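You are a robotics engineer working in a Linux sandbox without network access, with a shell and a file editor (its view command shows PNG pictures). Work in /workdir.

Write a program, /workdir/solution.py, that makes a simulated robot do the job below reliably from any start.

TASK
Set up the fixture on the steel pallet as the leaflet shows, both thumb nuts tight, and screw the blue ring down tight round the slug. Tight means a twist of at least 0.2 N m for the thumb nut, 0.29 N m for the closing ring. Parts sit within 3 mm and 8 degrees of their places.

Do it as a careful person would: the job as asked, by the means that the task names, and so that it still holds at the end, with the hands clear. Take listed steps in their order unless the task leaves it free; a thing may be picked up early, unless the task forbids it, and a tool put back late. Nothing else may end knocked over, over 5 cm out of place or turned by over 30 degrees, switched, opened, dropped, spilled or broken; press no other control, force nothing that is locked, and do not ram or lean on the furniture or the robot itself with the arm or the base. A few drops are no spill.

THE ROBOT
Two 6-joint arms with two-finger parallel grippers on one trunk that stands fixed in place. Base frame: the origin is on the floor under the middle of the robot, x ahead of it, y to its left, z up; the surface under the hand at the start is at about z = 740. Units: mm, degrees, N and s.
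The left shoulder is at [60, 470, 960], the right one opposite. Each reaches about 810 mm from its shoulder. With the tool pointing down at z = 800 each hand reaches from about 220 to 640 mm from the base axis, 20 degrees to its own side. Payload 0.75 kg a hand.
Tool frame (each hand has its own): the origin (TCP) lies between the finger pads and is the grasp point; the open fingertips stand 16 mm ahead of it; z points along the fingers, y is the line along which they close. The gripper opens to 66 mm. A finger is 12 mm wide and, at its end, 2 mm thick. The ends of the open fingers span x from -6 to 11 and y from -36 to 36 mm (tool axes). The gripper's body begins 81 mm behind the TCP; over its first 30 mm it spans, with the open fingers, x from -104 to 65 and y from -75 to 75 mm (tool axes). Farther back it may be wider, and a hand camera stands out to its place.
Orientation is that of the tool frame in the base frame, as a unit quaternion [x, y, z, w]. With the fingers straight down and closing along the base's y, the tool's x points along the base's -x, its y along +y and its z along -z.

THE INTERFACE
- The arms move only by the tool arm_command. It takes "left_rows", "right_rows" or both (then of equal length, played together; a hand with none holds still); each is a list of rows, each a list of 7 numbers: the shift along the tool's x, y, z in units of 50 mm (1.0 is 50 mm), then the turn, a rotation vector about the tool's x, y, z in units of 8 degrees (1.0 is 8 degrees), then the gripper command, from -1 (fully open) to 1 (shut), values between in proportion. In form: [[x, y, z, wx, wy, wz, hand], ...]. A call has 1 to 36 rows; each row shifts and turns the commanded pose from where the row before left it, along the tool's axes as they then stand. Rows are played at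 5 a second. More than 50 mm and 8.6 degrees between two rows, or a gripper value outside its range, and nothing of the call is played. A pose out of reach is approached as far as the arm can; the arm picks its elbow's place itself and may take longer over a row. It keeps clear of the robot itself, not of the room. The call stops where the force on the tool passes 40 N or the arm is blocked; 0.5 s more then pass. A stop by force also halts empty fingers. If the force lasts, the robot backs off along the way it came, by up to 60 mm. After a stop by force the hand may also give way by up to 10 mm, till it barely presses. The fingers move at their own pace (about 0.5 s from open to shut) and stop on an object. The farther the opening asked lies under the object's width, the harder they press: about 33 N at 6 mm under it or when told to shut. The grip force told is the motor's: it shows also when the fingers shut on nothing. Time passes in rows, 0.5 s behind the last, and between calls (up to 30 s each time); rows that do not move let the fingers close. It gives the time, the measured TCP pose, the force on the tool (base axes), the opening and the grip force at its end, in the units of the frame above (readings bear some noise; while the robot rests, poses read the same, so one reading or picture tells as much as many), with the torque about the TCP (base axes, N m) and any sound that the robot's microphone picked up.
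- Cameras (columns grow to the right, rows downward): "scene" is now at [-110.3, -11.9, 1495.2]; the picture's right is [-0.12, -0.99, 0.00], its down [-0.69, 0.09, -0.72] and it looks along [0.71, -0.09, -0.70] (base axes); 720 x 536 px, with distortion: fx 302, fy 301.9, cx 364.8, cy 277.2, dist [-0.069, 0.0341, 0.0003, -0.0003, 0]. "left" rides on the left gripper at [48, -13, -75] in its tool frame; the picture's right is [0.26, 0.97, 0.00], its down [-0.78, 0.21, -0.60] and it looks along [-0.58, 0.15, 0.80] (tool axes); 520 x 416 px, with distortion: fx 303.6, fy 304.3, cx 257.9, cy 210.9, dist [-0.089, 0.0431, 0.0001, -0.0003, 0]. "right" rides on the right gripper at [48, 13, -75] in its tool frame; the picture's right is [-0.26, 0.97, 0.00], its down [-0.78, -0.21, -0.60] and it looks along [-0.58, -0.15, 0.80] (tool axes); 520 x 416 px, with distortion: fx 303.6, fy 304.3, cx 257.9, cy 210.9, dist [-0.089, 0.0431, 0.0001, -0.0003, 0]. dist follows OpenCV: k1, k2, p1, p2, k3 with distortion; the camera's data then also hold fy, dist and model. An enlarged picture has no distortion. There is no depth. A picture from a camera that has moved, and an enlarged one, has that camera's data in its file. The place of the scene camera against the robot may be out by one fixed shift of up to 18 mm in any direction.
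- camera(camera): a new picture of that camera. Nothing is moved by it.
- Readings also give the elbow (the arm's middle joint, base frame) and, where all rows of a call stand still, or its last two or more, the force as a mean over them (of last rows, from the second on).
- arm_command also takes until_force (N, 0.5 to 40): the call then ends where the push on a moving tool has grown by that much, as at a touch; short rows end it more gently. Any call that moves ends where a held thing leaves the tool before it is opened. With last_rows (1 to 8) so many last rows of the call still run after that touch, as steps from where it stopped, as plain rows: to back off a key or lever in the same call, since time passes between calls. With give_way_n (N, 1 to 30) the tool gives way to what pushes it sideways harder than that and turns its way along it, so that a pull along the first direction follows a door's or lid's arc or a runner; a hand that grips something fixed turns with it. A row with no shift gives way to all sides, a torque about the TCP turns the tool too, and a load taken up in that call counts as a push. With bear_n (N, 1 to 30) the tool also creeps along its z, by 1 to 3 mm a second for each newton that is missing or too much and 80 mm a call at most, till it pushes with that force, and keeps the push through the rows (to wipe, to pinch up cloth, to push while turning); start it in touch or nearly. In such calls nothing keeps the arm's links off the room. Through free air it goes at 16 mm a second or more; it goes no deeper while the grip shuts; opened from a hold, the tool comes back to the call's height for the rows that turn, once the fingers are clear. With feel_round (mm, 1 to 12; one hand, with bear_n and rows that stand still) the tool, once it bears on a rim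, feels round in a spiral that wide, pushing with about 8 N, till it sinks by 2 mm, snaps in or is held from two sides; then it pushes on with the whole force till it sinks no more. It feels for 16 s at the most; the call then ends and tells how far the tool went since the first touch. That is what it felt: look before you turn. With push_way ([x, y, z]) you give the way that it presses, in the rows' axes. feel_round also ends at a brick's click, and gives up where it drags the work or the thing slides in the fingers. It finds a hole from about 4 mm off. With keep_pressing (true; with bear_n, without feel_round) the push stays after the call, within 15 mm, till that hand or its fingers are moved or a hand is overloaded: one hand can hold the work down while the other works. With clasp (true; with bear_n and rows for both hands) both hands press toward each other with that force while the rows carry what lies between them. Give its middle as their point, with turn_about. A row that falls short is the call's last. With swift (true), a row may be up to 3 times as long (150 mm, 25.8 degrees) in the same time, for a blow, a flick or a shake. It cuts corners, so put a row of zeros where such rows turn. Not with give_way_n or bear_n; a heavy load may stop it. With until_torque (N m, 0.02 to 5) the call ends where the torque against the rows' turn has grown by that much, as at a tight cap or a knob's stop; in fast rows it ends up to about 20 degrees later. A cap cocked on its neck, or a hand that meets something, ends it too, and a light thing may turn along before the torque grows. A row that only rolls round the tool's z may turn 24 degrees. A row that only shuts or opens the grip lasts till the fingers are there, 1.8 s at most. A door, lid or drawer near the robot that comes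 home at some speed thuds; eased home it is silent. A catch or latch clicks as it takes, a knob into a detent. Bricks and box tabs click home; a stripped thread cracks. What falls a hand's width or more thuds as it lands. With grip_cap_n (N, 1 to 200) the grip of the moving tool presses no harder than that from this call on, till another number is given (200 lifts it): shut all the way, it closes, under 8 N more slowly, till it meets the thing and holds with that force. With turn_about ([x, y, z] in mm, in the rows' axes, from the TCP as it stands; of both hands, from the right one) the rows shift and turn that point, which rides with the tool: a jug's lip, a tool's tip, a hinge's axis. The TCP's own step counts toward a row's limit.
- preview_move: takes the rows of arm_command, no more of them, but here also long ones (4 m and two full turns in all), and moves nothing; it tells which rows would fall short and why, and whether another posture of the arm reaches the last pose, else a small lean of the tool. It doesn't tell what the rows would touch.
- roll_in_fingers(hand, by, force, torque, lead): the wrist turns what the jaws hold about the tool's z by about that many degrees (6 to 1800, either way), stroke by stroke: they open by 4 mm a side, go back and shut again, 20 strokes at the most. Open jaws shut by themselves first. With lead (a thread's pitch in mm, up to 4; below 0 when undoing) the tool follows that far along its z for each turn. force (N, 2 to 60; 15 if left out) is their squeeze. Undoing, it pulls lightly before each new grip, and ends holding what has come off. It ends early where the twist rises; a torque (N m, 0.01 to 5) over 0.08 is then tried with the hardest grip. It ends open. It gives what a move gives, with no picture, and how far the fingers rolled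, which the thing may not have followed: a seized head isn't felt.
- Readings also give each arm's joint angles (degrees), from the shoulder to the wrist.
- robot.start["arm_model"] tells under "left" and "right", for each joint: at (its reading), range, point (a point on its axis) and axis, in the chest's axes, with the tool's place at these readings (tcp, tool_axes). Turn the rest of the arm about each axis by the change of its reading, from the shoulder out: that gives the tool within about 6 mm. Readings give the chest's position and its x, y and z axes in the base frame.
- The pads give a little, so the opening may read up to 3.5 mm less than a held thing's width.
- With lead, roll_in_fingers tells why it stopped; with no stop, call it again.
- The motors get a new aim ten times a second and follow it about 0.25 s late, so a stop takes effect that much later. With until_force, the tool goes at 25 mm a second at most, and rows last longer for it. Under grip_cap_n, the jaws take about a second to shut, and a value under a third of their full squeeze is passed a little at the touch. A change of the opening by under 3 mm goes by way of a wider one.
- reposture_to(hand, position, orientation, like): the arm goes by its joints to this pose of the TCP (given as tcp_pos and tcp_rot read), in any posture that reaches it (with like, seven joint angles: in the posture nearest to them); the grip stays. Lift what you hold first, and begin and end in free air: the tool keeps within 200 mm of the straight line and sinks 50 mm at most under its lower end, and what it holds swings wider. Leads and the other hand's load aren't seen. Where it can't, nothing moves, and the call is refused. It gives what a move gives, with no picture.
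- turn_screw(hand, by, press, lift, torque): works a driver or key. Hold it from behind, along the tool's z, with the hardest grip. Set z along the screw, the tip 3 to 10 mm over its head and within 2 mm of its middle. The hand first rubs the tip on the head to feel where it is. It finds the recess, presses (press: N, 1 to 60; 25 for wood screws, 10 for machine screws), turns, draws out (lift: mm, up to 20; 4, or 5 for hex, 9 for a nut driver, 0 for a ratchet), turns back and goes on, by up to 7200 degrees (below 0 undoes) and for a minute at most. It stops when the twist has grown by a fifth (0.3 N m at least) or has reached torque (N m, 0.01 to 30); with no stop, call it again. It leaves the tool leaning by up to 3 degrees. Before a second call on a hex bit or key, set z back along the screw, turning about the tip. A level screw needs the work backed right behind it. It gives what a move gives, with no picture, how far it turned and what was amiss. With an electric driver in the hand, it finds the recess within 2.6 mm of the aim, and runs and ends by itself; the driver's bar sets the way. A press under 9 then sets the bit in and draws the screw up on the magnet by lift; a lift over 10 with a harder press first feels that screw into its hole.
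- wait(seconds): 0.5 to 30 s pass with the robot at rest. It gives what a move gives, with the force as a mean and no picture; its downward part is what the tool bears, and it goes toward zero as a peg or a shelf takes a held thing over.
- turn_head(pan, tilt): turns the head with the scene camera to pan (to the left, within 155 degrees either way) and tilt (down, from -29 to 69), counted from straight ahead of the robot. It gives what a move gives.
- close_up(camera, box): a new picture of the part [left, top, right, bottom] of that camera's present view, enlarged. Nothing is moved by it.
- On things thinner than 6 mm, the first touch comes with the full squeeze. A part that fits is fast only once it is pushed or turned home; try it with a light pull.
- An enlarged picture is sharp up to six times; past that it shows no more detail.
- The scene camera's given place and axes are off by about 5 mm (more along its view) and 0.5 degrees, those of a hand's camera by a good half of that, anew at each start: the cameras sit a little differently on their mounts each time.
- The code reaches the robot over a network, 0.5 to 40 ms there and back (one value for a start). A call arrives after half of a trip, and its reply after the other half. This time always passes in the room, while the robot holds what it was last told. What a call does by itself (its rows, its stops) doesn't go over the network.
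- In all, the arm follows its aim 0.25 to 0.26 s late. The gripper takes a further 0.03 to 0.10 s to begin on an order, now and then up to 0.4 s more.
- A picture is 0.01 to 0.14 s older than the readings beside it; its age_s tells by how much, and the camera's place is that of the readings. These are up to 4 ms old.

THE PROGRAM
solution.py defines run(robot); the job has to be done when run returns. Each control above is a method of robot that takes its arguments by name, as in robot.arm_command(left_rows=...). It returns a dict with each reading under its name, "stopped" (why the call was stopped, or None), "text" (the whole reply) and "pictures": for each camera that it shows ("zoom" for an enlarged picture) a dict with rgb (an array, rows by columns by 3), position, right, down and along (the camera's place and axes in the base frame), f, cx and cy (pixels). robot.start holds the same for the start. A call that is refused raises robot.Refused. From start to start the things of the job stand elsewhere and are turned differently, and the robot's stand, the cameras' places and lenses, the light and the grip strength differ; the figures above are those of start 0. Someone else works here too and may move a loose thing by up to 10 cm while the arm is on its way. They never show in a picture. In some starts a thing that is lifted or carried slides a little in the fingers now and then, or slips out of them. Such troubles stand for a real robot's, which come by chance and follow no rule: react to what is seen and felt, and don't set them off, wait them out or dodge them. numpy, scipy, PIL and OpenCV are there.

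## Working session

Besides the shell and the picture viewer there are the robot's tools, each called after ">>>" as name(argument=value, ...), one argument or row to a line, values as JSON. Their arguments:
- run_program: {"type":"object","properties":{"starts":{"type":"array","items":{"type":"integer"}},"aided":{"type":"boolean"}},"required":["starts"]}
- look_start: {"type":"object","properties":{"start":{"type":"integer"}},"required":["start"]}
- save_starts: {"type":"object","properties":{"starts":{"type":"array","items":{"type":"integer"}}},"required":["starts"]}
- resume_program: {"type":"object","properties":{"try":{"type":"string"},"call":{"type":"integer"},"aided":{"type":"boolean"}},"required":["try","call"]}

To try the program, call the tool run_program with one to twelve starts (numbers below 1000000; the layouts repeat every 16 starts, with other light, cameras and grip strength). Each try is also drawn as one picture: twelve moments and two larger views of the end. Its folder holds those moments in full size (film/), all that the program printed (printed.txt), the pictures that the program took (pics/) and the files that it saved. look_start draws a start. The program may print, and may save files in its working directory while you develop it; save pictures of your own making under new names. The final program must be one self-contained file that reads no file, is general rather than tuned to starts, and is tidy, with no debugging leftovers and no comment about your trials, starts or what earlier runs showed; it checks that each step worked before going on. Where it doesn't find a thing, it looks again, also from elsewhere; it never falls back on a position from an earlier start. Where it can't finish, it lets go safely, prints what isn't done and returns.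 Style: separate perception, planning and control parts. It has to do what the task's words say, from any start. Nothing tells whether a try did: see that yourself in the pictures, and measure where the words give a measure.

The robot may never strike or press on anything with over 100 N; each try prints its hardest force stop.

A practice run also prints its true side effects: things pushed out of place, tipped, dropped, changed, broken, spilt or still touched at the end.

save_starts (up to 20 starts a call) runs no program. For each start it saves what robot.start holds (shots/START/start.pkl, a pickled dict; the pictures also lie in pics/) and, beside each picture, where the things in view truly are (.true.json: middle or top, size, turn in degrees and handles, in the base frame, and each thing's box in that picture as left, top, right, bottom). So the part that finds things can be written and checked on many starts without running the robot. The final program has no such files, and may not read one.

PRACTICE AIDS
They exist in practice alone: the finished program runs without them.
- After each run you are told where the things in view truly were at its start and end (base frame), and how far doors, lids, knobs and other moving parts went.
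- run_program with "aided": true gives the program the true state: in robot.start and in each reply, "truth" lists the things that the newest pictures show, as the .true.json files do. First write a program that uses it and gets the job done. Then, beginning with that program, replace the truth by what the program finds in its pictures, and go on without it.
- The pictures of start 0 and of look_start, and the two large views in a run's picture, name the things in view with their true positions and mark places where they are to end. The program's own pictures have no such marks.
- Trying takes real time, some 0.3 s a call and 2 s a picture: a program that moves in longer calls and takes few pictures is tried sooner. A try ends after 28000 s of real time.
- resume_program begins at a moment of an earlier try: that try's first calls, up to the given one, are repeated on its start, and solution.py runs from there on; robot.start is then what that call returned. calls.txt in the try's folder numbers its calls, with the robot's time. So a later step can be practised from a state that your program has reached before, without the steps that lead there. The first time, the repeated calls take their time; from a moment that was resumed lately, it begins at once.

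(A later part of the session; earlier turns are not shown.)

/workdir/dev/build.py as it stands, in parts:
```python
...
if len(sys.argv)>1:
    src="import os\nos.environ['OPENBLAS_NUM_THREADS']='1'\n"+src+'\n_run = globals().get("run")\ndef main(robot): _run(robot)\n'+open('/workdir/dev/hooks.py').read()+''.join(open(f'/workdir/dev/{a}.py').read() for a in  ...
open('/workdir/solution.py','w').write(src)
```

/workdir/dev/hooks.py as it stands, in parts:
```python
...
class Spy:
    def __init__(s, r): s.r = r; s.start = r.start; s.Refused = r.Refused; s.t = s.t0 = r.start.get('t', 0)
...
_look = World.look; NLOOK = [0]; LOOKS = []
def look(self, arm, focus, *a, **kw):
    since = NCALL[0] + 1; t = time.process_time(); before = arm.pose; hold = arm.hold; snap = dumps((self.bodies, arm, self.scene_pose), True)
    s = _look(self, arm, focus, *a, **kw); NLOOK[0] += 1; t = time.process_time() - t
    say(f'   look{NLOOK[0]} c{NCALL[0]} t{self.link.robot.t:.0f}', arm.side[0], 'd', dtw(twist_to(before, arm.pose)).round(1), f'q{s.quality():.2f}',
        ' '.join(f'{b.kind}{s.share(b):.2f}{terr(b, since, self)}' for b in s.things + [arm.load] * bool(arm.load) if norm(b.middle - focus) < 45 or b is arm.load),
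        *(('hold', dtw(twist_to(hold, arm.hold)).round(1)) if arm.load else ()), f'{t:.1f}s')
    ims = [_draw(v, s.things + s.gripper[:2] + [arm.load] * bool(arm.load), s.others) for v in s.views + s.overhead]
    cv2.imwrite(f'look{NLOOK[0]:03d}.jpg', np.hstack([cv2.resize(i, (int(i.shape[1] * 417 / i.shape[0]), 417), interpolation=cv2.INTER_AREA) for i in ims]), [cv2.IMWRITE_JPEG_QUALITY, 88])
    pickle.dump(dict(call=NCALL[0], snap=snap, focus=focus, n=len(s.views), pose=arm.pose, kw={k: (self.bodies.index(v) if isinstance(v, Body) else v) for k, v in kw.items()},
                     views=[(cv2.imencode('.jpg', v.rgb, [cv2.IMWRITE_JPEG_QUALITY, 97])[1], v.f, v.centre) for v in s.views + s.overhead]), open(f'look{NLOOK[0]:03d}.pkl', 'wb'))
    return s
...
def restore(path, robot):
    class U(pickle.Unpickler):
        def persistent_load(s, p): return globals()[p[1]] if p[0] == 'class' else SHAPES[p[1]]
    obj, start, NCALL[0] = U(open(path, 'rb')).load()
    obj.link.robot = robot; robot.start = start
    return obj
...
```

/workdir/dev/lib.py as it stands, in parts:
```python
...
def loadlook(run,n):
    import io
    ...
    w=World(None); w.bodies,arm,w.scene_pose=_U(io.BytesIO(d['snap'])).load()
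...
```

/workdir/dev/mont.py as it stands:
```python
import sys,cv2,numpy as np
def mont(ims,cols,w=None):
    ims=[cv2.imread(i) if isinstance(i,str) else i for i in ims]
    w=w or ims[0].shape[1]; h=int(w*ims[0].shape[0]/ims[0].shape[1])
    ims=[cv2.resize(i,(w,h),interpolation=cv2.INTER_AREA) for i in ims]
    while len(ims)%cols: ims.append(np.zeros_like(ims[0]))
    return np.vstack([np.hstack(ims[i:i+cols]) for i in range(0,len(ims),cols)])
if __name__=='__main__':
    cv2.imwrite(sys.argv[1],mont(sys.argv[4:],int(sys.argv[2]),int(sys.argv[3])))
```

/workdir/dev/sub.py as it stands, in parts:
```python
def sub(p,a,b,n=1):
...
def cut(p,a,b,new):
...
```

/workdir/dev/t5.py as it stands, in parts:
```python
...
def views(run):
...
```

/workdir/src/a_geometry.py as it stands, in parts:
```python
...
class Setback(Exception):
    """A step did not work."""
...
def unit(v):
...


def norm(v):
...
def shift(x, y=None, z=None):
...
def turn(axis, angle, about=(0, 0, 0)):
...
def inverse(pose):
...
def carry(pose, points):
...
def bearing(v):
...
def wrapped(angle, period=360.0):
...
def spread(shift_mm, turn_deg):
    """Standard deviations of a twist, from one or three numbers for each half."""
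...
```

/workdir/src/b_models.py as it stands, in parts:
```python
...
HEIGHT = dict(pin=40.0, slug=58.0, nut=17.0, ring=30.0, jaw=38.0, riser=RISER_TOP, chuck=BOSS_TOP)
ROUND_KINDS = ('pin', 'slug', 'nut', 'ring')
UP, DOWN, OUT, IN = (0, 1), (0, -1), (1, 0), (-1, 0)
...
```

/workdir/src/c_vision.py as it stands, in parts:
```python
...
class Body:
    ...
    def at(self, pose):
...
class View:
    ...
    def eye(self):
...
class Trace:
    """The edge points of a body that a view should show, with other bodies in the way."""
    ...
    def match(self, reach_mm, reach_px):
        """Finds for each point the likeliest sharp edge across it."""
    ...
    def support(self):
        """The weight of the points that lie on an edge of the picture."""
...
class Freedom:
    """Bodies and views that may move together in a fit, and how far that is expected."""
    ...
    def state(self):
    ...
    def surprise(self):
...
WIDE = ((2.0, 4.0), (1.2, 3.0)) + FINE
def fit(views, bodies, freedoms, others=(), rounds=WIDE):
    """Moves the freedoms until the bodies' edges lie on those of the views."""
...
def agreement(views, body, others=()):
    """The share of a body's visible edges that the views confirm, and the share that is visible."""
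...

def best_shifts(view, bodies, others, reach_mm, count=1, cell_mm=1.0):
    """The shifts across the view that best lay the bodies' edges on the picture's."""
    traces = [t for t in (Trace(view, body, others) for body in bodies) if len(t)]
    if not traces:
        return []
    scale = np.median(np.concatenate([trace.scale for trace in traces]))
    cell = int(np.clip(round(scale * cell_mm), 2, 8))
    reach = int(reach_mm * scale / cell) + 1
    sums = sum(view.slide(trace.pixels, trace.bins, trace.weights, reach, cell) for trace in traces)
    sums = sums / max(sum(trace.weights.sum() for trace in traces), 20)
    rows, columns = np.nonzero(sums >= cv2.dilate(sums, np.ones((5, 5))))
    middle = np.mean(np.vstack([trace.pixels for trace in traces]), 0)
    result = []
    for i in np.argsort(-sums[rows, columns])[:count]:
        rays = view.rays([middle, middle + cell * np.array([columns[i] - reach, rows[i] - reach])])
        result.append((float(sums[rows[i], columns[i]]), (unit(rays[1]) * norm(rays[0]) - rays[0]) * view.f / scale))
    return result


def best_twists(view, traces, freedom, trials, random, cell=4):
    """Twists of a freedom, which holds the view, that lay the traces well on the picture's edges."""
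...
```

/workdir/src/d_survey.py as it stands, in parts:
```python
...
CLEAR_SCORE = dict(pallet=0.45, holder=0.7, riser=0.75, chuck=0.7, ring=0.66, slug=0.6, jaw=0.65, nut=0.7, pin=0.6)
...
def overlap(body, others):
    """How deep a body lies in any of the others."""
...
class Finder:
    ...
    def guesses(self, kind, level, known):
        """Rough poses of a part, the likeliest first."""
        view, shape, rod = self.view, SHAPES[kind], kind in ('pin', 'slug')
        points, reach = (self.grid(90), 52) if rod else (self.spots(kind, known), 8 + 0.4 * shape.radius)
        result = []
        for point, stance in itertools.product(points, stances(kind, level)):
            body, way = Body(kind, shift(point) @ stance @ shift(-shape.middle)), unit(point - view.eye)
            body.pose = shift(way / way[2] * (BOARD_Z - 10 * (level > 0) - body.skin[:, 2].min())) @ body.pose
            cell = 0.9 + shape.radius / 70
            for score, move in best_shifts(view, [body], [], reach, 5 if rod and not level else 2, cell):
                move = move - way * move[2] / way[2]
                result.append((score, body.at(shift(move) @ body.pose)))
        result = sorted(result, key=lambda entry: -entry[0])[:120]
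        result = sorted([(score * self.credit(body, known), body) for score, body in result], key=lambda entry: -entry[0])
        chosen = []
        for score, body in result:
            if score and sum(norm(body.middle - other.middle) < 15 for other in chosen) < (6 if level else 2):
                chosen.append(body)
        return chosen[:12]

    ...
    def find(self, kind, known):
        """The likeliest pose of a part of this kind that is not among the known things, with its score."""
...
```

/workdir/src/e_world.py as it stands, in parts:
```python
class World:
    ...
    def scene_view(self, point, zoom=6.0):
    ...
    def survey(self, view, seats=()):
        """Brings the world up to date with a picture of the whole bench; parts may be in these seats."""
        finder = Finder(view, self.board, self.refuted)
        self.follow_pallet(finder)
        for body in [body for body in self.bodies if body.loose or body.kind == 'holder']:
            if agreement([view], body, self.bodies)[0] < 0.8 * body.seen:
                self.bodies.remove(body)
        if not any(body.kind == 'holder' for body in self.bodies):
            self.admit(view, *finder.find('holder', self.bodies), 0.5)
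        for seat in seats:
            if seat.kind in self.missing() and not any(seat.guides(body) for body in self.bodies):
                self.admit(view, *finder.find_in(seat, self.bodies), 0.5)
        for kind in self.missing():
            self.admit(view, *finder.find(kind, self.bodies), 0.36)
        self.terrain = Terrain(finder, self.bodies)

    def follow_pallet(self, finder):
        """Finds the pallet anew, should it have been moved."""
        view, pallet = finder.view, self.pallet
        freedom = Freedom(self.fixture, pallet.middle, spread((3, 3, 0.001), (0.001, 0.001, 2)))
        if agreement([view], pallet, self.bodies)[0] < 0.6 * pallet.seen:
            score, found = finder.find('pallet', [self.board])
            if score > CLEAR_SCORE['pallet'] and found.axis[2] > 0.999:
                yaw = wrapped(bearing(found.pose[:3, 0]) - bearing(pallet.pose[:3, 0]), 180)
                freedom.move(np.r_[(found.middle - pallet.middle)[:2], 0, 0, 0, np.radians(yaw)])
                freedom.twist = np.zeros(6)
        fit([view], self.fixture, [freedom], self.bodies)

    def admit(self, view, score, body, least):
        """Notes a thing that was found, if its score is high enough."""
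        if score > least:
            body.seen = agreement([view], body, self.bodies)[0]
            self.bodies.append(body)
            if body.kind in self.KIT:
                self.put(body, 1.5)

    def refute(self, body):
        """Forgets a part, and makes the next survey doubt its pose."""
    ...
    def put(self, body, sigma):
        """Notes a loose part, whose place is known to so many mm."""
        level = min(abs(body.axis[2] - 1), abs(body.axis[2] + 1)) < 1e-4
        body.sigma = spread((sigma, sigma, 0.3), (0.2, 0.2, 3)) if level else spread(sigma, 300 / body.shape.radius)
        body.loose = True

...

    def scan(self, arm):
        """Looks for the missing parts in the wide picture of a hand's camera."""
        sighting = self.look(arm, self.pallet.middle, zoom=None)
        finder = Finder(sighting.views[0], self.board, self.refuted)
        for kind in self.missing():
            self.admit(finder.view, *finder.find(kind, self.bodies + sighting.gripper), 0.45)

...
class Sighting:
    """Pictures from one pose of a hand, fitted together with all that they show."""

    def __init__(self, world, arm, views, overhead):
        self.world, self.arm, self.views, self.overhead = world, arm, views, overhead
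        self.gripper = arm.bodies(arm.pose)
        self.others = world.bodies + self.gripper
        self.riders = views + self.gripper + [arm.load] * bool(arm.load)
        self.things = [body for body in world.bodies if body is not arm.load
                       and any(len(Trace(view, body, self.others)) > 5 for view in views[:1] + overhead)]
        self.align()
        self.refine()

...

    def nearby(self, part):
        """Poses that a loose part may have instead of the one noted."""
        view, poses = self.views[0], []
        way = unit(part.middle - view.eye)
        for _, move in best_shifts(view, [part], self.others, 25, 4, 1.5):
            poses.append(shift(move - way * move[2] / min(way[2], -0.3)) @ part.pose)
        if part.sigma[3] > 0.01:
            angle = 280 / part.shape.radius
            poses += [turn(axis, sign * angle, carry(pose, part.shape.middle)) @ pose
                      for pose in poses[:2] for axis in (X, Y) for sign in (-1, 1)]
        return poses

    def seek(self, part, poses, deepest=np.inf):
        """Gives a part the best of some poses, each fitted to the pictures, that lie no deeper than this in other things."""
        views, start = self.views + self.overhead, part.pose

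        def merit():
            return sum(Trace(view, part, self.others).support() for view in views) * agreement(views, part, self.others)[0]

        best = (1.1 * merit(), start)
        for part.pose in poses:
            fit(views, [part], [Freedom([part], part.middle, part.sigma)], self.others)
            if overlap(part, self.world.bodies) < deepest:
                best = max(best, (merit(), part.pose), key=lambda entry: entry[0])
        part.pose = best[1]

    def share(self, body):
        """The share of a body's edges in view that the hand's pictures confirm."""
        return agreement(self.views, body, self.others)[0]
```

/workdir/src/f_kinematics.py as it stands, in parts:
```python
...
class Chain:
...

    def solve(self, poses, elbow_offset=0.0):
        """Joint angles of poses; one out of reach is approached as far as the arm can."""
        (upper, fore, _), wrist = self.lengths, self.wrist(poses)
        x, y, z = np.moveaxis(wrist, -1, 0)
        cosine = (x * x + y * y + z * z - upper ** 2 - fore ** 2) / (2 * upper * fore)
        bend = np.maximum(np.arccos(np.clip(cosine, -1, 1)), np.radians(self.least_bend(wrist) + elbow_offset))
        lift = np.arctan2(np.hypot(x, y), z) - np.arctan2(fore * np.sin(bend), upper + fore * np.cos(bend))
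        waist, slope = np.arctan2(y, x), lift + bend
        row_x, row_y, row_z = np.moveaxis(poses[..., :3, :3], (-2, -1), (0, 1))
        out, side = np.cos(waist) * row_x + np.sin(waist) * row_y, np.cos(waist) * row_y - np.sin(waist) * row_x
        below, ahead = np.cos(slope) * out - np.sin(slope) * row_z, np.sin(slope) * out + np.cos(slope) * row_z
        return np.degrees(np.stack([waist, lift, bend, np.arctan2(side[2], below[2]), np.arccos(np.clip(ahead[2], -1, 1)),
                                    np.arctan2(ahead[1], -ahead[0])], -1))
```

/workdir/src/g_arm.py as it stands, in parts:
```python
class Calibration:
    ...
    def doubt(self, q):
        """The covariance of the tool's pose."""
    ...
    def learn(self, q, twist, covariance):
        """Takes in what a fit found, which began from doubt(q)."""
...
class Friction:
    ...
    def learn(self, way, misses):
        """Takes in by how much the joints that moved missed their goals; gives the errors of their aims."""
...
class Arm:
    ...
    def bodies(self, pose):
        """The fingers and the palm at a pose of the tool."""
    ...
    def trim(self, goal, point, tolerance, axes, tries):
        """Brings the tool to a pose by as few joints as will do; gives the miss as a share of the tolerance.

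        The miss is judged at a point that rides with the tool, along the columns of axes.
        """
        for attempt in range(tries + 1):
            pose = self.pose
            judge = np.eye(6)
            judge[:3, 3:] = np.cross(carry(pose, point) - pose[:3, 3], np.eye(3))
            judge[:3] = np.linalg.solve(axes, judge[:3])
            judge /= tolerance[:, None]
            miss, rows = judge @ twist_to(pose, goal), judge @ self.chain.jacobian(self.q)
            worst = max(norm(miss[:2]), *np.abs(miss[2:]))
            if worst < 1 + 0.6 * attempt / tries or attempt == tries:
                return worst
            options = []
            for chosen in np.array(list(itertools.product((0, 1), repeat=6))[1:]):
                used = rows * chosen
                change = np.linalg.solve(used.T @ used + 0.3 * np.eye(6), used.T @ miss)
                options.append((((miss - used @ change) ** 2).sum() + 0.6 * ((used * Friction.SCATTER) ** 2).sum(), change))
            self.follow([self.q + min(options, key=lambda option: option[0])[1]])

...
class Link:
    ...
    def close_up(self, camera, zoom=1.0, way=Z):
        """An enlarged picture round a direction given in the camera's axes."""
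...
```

```bash
cd /workdir/dev; cat > t27.py <<'E'
from lib import *
import re,collections
runs=sorted(glob.glob('/workdir/runs/019*')+glob.glob('/workdir/runs/021*'))[int(sys.argv[1])::2]
out=[]
for run in runs:
    name=run.split('/')[-1]; cur=None
    for l in open(run+'/log.txt'):
        if l.startswith('PLAN'): cur=l.split()[1]; k=0; seat='seat True' in l
        if l.startswith(('SCREW','SETBACK')): cur=None
        m=re.match(r'\s+look(\d+)',l)
        if m and cur:
            n=int(m[1]); k+=1; w,arm,views,over,d=loadlook(name,n)
            if k<=2:
                s=Sighting(w,arm,views,over); p=min([b for b in w.bodies if b.kind==cur],key=lambda b:norm(b.middle-d['focus']))
                if s.share(p)<0.68 or p.sigma[3]>0.01: s.seek(p,s.nearby(p),max(4.0,overlap(p,w.bodies)+1))
                out.append((cur,f'confirm{k}',s.share(p),name[4:]+f':{n}'))
            elif arm.load and seat:
                s=Sighting(w,arm,views,over); ts=[t for t in (Trace(views[0],b,s.others) for b in w.fixture) if len(t)]
                W=sum(t.weights.sum() for t in ts)
                out.append((cur,'fixture',sum(t.support() for t in ts)/max(W,20),name[4:]+f':{n}w{W:.0f}')); out.append((cur,'held',s.share(arm.load),name[4:]+f':{n}'))
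pickle.dump(out,open(f'/tmp/o{sys.argv[1]}.pkl','wb'))
E
python3 t27.py 0 & python3 t27.py 1; wait; python3 - <<'E'
import pickle,collections,numpy as np
o=pickle.load(open('/tmp/o0.pkl','rb'))+pickle.load(open('/tmp/o1.pkl','rb')); g=collections.defaultdict(list)
for k,w,v,n in o: g[w,k].append((v,n))
for key in sorted(g):
    v=sorted(g[key]); print(*key,len(v),f'med {v[len(v)//2][0]:.2f}',' '.join(f'{a:.2f}({n[5:]})' for a,n in v[:4]))
E
```

```text
confirm1 chuck 16 med 0.84 0.33(14:16) 0.62(4:17) 0.80(1:16) 0.81(2:16)
confirm1 jaw 26 med 0.86 0.64(5:49) 0.68(13:52) 0.72(15:58) 0.72(14:52)
confirm1 nut 27 med 0.75 0.21(2:34) 0.64(2:35) 0.64(13:37) 0.69(6:36)
confirm1 pin 24 med 0.72 0.63(13:7) 0.64(10:1) 0.65(2:1) 0.66(8:1)
confirm1 ring 10 med 0.82 0.68(8:80) 0.76(13:70) 0.79(1:65) 0.80(10:63)
confirm1 riser 14 med 0.88 0.82(15:11) 0.84(10:11) 0.86(5:11) 0.87(1:11)
confirm1 slug 13 med 0.77 0.61(8:66) 0.69(1:60) 0.73(15:63) 0.76(10:55)
confirm2 chuck 15 med 0.85 0.81(8:20) 0.83(2:18) 0.83(4:22) 0.84(13:18)
confirm2 jaw 26 med 0.89 0.56(1:51) 0.68(5:50) 0.72(14:53) 0.72(15:59)
confirm2 nut 24 med 0.84 0.62(2:36) 0.73(5:35) 0.79(1:22) 0.79(14:38)
confirm2 pin 24 med 0.80 0.76(6:2) 0.77(2:2) 0.77(10:2) 0.78(1:7)
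confirm2 ring 10 med 0.89 0.81(13:71) 0.82(8:81) 0.87(1:66) 0.88(5:68)
confirm2 riser 14 med 0.90 0.87(15:12) 0.87(5:12) 0.88(15:14) 0.89(10:12)
confirm2 slug 13 med 0.85 0.77(1:61) 0.80(8:67) 0.82(5:63) 0.82(10:56)
fixture chuck 25 med 0.92 0.40(4:20w238) 0.54(4:19w160) 0.68(10:19w44) 0.70(10:18w50)
fixture jaw 37 med 0.77 0.70(14:62w580) 0.70(14:55w540) 0.71(5:51w520) 0.71(15:60w241)
fixture nut 42 med 0.82 0.68(8:29w197) 0.68(10:24w191) 0.68(1:23w160) 0.71(1:24w163)
fixture pin 50 med 0.86 0.68(1:4w164) 0.69(1:3w175) 0.71(13:4w73) 0.77(7:3w143)
fixture ring 18 med 0.81 0.67(6:67w134) 0.67(13:72w256) 0.71(5:69w278) 0.73(13:73w214)
fixture riser 26 med 0.79 0.00(2:13w0) 0.00(2:13w0) 0.00(2:14w0) 0.00(2:15w0)
fixture slug 24 med 0.72 0.31(8:69w145) 0.33(8:71w152) 0.33(8:70w158) 0.34(8:68w120)
held chuck 25 med 0.85 0.52(1:18) 0.80(4:20) 0.81(2:18) 0.83(14:19)
held jaw 37 med 0.84 0.69(15:61) 0.70(15:60) 0.74(14:55) 0.75(5:52)
held nut 42 med 0.86 0.65(2:38) 0.66(2:37) 0.82(15:38) 0.82(14:40)
held pin 50 med 0.84 0.72(5:9) 0.76(14:3) 0.76(5:8) 0.76(5:4)
held ring 18 med 0.87 0.58(6:66) 0.64(6:67) 0.82(5:70) 0.82(1:68)
held riser 26 med 0.88 0.84(10:14) 0.86(7:13) 0.87(5:15) 0.87(7:14)
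held slug 24 med 0.87 0.78(5:64) 0.80(5:65) 0.81(15:65) 0.81(15:66)
```

```bash
cd /workdir; grep -h "look6[4-9] \|enter ring\|sink ring" runs/021_start6/log.txt | cut -c1-200; grep -h "look1[3-5] \|riser miss" runs/021_start2/log.txt | cut -c1-200; python3 - <<'E'
import cv2,numpy as np
ims=[cv2.imread(p) for p in ('runs/021_start6/look066.jpg','runs/019_start1/look018.jpg','runs/021_start2/look014.jpg')]
cv2.imwrite('v/a.png',np.vstack(ims))
E
```

```text
   look64 c524 t708 r d [-0.2 -0.1 -0.6 -0.   0.1 -0. ] q0.83 ring0.88 0.2s
   look65 c527 t711 r d [-0.1 -0.  -0.1  0.   0.  -0. ] q0.88 ring0.92 0.1s
   look66 c534 t723 r d [ 0.4 -0.4  0.2 -0.  -0.   0.1] q0.83 slug0.69 ring0.58![-2  1 -2]t1/1 hold [-3.3  0.3 -0.  -0.4 -0.   0.6] 0.8s
   look67 c538 t727 r d [-0.4  0.5 -0.6 -0.   0.  -0.1] q0.80 slug0.00 chuck0.72 ring0.90 hold [ 0.8 -0.4 -3.6  0.2  0.1 -0.3] 0.7s
   enter ring miss 1.0 from 3.6 to -7.6 [-0.17 -0.83] [-1.1 -1.2  0.6]
   sink ring 5.7 [ 0.63 -0.66] [ 3.6 -2.   7. ]
   look68 c547 t736 r d [-0.1  0.1 -0.3 -0.   0.  -0.1] q0.80 slug0.84 chuck0.81 ring0.91 0.7s
   look69 c551 t742 r d [ 0.1 -0.   0.7  0.   0.   0.1] q0.80 slug0.79 chuck0.80 ring0.83 0.8s
   look13 c91 t119 l d [-1.9 -0.1 -0.   0.  -0.1  0.1] q0.93 pallet0.00 riser0.88 hold [-0.1  0.2 -0.3 -0.  -0.3 -0.2] 0.8s
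   look14 c95 t121 l d [ 0.3  0.1 -0.   0.  -0.  -0. ] q0.97 pallet0.00 riser0.89 hold [ 0.  0. -0. -0.  0. -0.] 0.5s
   enter riser miss 0.9 from 3.2 to -8.3 [-0.28 -0.26] [ 3.4 -2.2 -0.4]
   look15 c105 t133 l d [-0.4 -0.2 -0.3  0.  -0.   0. ] q0.76 pallet0.86 board0.96 riser0.95 pin0.63 pin0.78 0.7s
```

View /workdir/v/a.png

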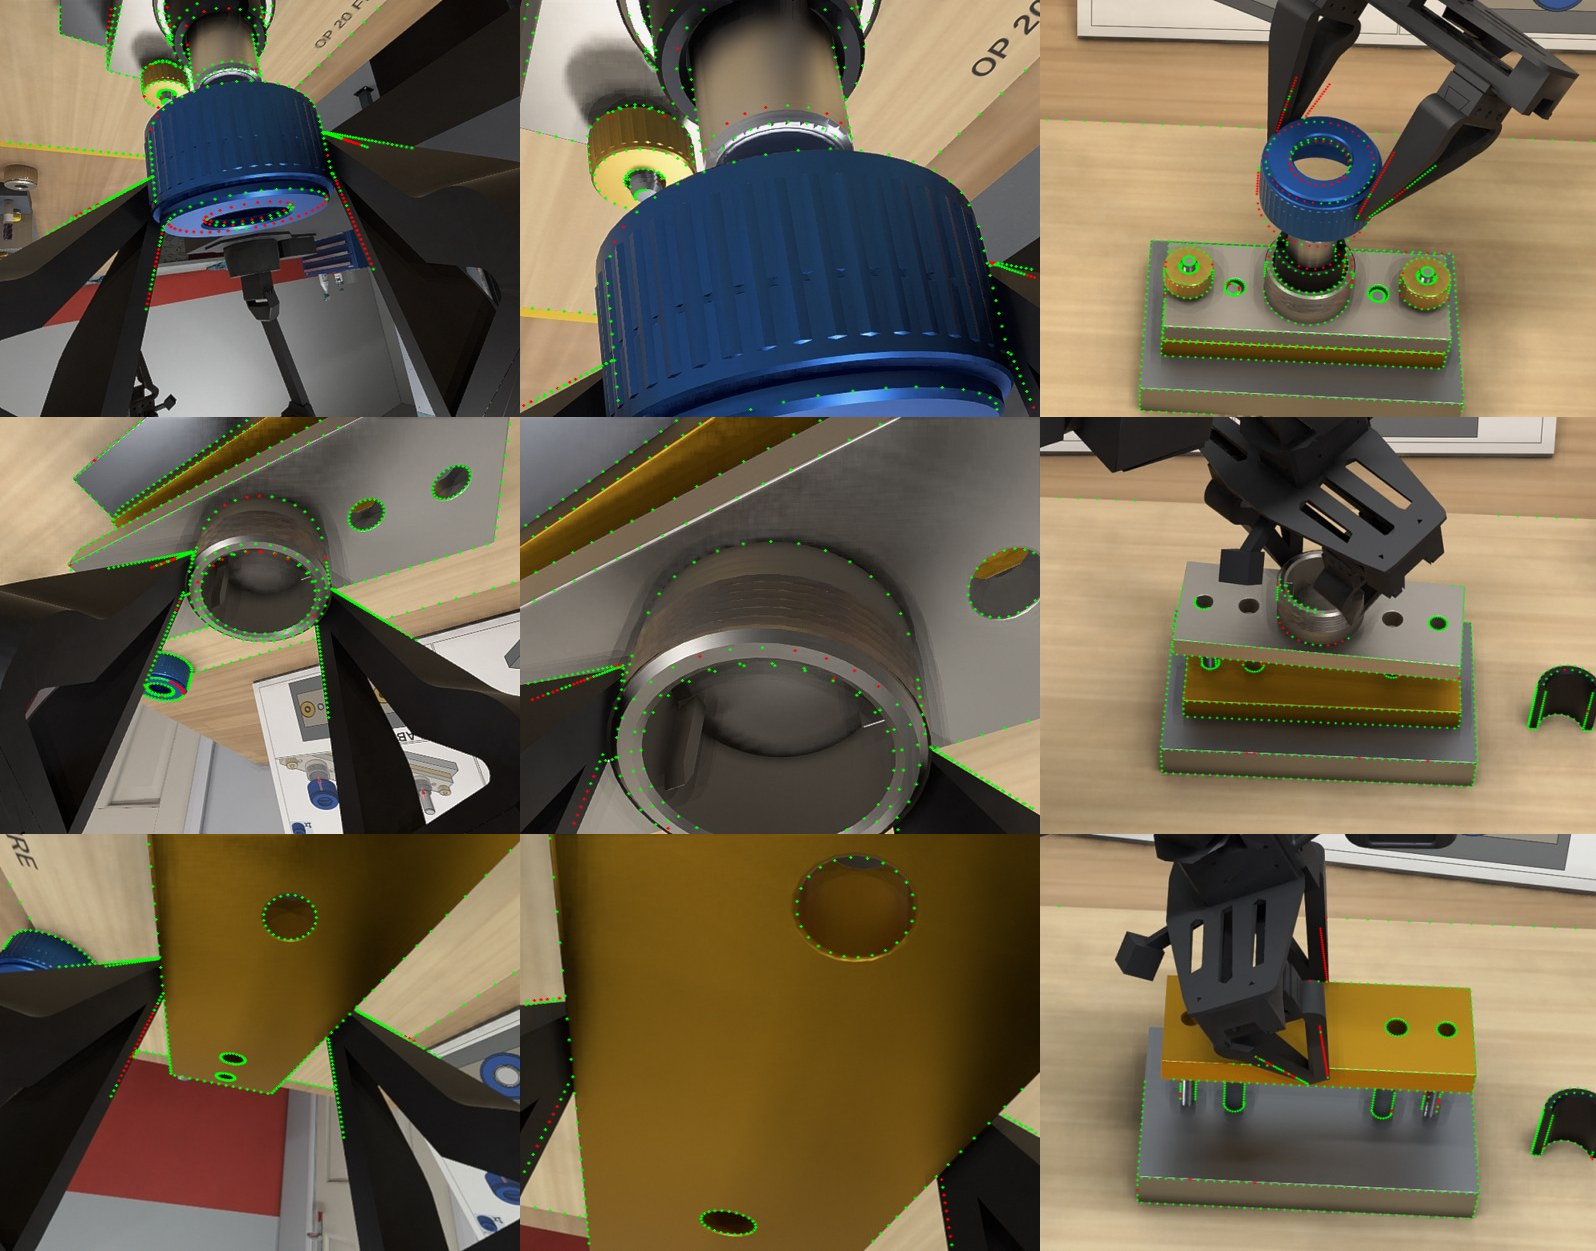

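```bash
cd /workdir; cp -r src /tmp/src_021; python3 - <<'E'
import sys; sys.path.insert(0,'dev')
from sub import *
W='src/e_world.py'
cut(W,'    def follow_pallet','    def admit','''    def find_pallet(self, finder):
        """Finds the pallet anew, should it have been moved."""
        pallet = self.pallet
        if agreement([finder.view], pallet, self.bodies)[0] < 0.6 * pallet.seen:
            score, found = finder.find('pallet', [self.board])
            if score > CLEAR_SCORE['pallet'] and found.axis[2] > 0.999:
                yaw = wrapped(bearing(found.pose[:3, 0]) - bearing(pallet.pose[:3, 0]), 180)
                self.pallet_freedom(3).move(np.r_[(found.middle - pallet.middle)[:2], 0, 0, 0, np.radians(yaw)])
        fit([finder.view], self.fixture, [self.pallet_freedom(3)], self.bodies)

    def pallet_freedom(self, sigma):
        return Freedom(self.fixture, self.pallet.middle, spread((sigma, sigma, 0.001), (0.001, 0.001, 0.6 * sigma)))

    def follow_pallet(self, view, others):
        """Follows a slight push of the pallet in a picture of the scene camera."""
        fixture, freedom = self.fixture, self.pallet_freedom(3)
        before, home = support([view], fixture, others), freedom.state()
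        for _, move in best_shifts(view, fixture, others, 15):
            freedom.move(np.r_[level(move, self.pallet.middle - view.eye), 0, 0, 0])
            fit([view], fixture, [self.pallet_freedom(3)], others)
            if support([view], fixture, others) < 1.15 * before + 10:
                freedom.restore(home)

''')
sub(W,'self.follow_pallet(finder)','self.find_pallet(finder)')
cut(W,'    def look(','    def scan','''    def look(self, arm, focus, zoom=2.2, overhead=False, suspect=None):
        """Corrects the arm, its load and the parts in view by new pictures round a point."""
        camera = arm.pose @ arm.mount
        views = [self.link.close_up(arm.side)]
        if zoom:
            views.append(self.link.close_up(arm.side, zoom, carry(inverse(camera), focus)))
        for view in views:
            view.pose = camera
        return Sighting(self, arm, views, [self.scene_view(focus)] if overhead else [], suspect)

    def confirm(self, arm, part):
        """Looks at a loose part with a hand's camera, and makes sure where it is and which way up."""
        sighting = self.look(arm, part.middle, suspect=part)
        if sighting.share(part) < 0.72 or part.sigma[3] > 0.01:
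            sighting.seek(part, sighting.nearby(part), max(4.0, overlap(part, self.bodies) + 1))
        sighting.turn_over(part)
        if sighting.share(part) < (0.68 if part.kind in PLATES else 0.5):
            self.refute(part)
            arm.calibration = arm.calibration.doubted()
            raise Setback(f'the {part.kind} is not where it was')

''')
cut(W,'    def __init__(self, world, arm, views, overhead):','    def nearby','''    def __init__(self, world, arm, views, overhead, suspect=None):
        self.world, self.arm, self.views, self.overhead = world, arm, views, overhead
        self.gripper = arm.bodies(arm.pose)
        self.others = world.bodies + self.gripper
        self.riders = views + self.gripper + [arm.load] * bool(arm.load)
        self.things = [body for body in world.bodies if body is not arm.load
                       and any(len(Trace(view, body, self.others)) > 5 for view in views[:1] + overhead)]
        for view in overhead:
            world.follow_pallet(view, self.others)
        if arm.load:
            self.seek_load()
        self.align([body for body in self.things if body is not suspect])
        self.refine()

    def quality(self, bodies):
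        """The share of the bodies' edges that the wide picture confirms; too few edges tell nothing."""
        shown = sum(Trace(self.views[0], body, self.others).weights.sum() for body in bodies)
        return (support(self.views[:1], bodies, self.others) + 6) / (shown + 10)

    def search(self, calibration, trials, bodies):
        """The hand's freedom, and its state where the bodies best match the wide picture."""
        view, hand = self.views[0], Freedom(self.riders, self.arm.pose[:3, 3], calibration.doubt(self.arm.q))
        traces = [trace for trace in (Trace(view, body, self.others) for body in bodies) if len(trace)]
        home = hand.state()
        best = (-np.inf, home)
        for twist in [np.zeros(6)] + (best_twists(view, traces, hand, trials, self.world.random) if traces else []):
            if best[0] == -np.inf or norm((twist - best[1][1]) / spread(1.5, 0.5)) > 1:
                hand.move(twist)
                fit([view], bodies, [hand], self.others, WIDE[:4])
                merit = support([view], bodies, self.others) - 0.5 * hand.surprise()
                best = max(best, (merit, hand.state()), key=lambda entry: entry[0])
                hand.restore(home)
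        return hand, best[1]

    def align(self, landmarks):
        """Moves the hand to where the wide picture best matches.

        If the match is poor, the calibration may be wrong; only the landmarks can tell that.
        """
        arm = self.arm
        sigma = np.sqrt(np.diag(arm.calibration.doubt(arm.q))) / spread(4.0, 1.0)
        self.hand, state = self.search(arm.calibration, int(np.clip(40 * (sigma ** 2).sum(), 10, 250)), self.things)
        home = self.hand.state()
        self.hand.restore(state)
        if self.quality(landmarks) < 0.6:
            least = 1.15 * support(self.views[:1], landmarks, self.others) + 8
            self.hand.restore(home)
            doubted = arm.calibration.doubted()
            hand, other = self.search(doubted, 250, landmarks)
            hand.restore(other)
            if support(self.views[:1], landmarks, self.others) - 0.5 * hand.surprise() > least:
                arm.calibration, self.hand, state = doubted, hand, other
            self.hand.restore(state)

    def refine(self):
        arm, load, tool = self.arm, self.arm.load, self.gripper[2]
        freedoms = [self.hand] + [Freedom([body], body.middle, body.sigma) for body in self.things if body.sigma is not None]
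        for view in self.overhead:
            freedoms += [Freedom([view], view.eye, spread(0.3, 0.001)), self.world.pallet_freedom(0.4)]
        if load:
            freedoms.append(Freedom([load], carry(tool.pose, 9 * Z), load.sigma, tool.pose[:3, :3]))
        fit(self.views + self.overhead, self.things + [load] * bool(load), freedoms, self.others, WIDE[1:])
        arm.calibration.learn(arm.q, self.hand.twist, self.hand.covariance)
        if load:
            arm.hold = inverse(tool.pose) @ load.pose

    def seek_load(self):
        """Finds the held part in the fingers, where it may have slid or turned."""
        load, tool = self.arm.load, self.gripper[2].pose
        start, best = load.pose, (-1.0, load.pose)
        slips = [shift(size * way) for size in (3.5, 7) for way in (Z, X, -X, -Z)]
        slips += [turn(Y, sign * angle, 9 * Z) for angle in (7, 15, 25, 38) for sign in (-1, 1)]
        for slip in [np.eye(4)] + slips:
            load.pose = tool @ slip @ inverse(tool) @ start
            fit(self.views, [load], [Freedom([load], carry(tool, 9 * Z), load.sigma, tool[:3, :3])], self.others, WIDE[:4])
            best = max(best, (self.merit(load, self.views), load.pose), key=lambda entry: entry[0])
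            if self.share(load) > 0.77:
                return
        load.pose = best[1]

''')
cut(W,'    def nearby','    def share','''    def nearby(self, part):
        """Poses that a loose part may have instead of the one noted."""
        view = self.views[0]
        poses = [shift(level(move, part.middle - view.eye)) @ part.pose
                 for _, move in best_shifts(view, [part], self.others, 25, 4, 1.5)]
        if part.sigma[3] > 0.01:
            angle = 280 / part.shape.radius
            poses += [turn(axis, sign * angle, carry(pose, part.shape.middle)) @ pose
                      for pose in poses[:2] for axis in (X, Y) for sign in (-1, 1)]
        return poses

    def merit(self, part, views):
        return support(views, [part], self.others) * agreement(views, part, self.others)[0]

    def seek(self, part, poses, deepest=np.inf, sigma=None):
        """Gives a part the best of some poses, each fitted to the pictures, that lie no deeper than this in other things."""
        views = self.views + self.overhead
        best = (1.1 * self.merit(part, views), part.pose)
        for part.pose in poses:
            fit(views, [part], [Freedom([part], part.middle, part.sigma if sigma is None else sigma)], self.others)
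            if overlap(part, self.world.bodies) < deepest:
                best = max(best, (self.merit(part, views), part.pose), key=lambda entry: entry[0])
        part.pose = best[1]

    def turn_over(self, part):
        """Turns a part end for end if the pictures fit better so; tells whether they do."""
        axis = part.axis
        if part.kind in ('nut', 'jaw', 'ring'):
            poses = [part.pose @ turn(Y, 180, (HEIGHT[part.kind] / 2 + rise) * Z) for rise in (0, 2.5)]
            self.seek(part, poses, sigma=spread(2.5, 3.0))
        if part is self.arm.load:
            self.arm.hold = inverse(self.gripper[2].pose) @ part.pose
        return part.axis @ axis < 0

''')
V='src/c_vision.py'
sub(V,'''def best_shifts(''','''def support(views, bodies, others):
    """The weight of the bodies' edges that the views confirm."""
    return sum(Trace(view, body, others).support() for view in views for body in bodies)


def level(move, way):
    """The level move that looks like a given one to an eye that looks down this way."""
    return move - unit(way) * move[2] / min(unit(way)[2], -0.3)


def best_shifts(''')
sub('src/b_models.py',"ROUND_KINDS = ('pin', 'slug', 'nut', 'ring')","ROUND_KINDS, PLATES = ('pin', 'slug', 'nut', 'ring'), ('riser', 'chuck')")
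sub(W,'''        level = min(abs(body.axis[2] - 1), abs(body.axis[2] + 1)) < 1e-4
        body.sigma = spread((sigma, sigma, 0.3), (0.2, 0.2, 3)) if level else''','''        flat = 1 - abs(body.axis[2]) < 1e-4
        body.sigma = spread((sigma, sigma, 0.3), (0.2, 0.2, 3)) if flat else''')
sub('src/c_vision.py','def level(move, way)','def levelled(move, way)')
sub(W,'level(move,','levelled(move,',0)
sub('src/d_survey.py','''                move = move - way * move[2] / way[2]
                result.append((score, body.at(shift(move) @ body.pose)))''','''                result.append((score, body.at(shift(levelled(move, way)) @ body.pose)))''')

sub('src/f_kinematics.py','''    def solve(self, poses''','''    def burden(self, poses):
        """The load on the shoulder when the hand holds a plate, as a share of what it can lift."""
        waist, lift, bend = np.radians(np.moveaxis(self.solve(poses), -1, 0)[:3])
        outward = poses[..., 0, 2] * np.cos(waist) + poses[..., 1, 2] * np.sin(waist)
        return 0.612 * np.sin(lift) + 0.387 * np.sin(lift + bend) + 0.134 * outward

    def solve(self, poses''')
sub('src/g_arm.py','''        for attempt in range(tries + 1):''','''        for attempt in range(2 * tries + 1):''')
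sub('src/g_arm.py','or attempt == tries:','or attempt == 2 * tries:')
H='dev/hooks.py'
sub(H,"f'q{s.quality():.2f}'","f'q{s.quality(s.things):.2f}'")
E
grep -n "'riser', 'chuck'" src/*.py
```

```text
src/b_models.py:12:ROUND_KINDS, PLATES = ('pin', 'slug', 'nut', 'ring'), ('riser', 'chuck')
src/e_world.py:11:    KIT = ('riser', 'chuck', 'ring', 'slug', 'jaw', 'jaw', 'nut', 'nut', 'pin', 'pin')
src/h_plan.py:157:            if best.cost > 3 * Search.RESTAGING and part.kind not in ('riser', 'chuck'):
src/h_plan.py:185:        yaws = range(0, 360, 180 if part.kind in ('riser', 'chuck') else 30)
src/i_job.py:171:            yaw = 0.4 if part.kind in ('riser', 'chuck') else 1.5
```

```bash
cd /workdir; ls; wc -l src/*
```

```text
dev
pics
runs
shots
solution.py
src
start0
tab.py
v
   266 src/a_geometry.py
   159 src/b_models.py
   300 src/c_vision.py
   337 src/d_survey.py
   302 src/e_world.py
    72 src/f_kinematics.py
   277 src/g_arm.py
   380 src/h_plan.py
   460 src/i_job.py
  2553 total
## Turner class (screwing) rewritten 15:10. hooks.py limits STEPS_PER_GROUP to 10 in dev builds.
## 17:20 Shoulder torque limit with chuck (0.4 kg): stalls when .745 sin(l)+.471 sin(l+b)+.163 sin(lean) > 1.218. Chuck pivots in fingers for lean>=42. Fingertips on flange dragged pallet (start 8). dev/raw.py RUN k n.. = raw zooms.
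```

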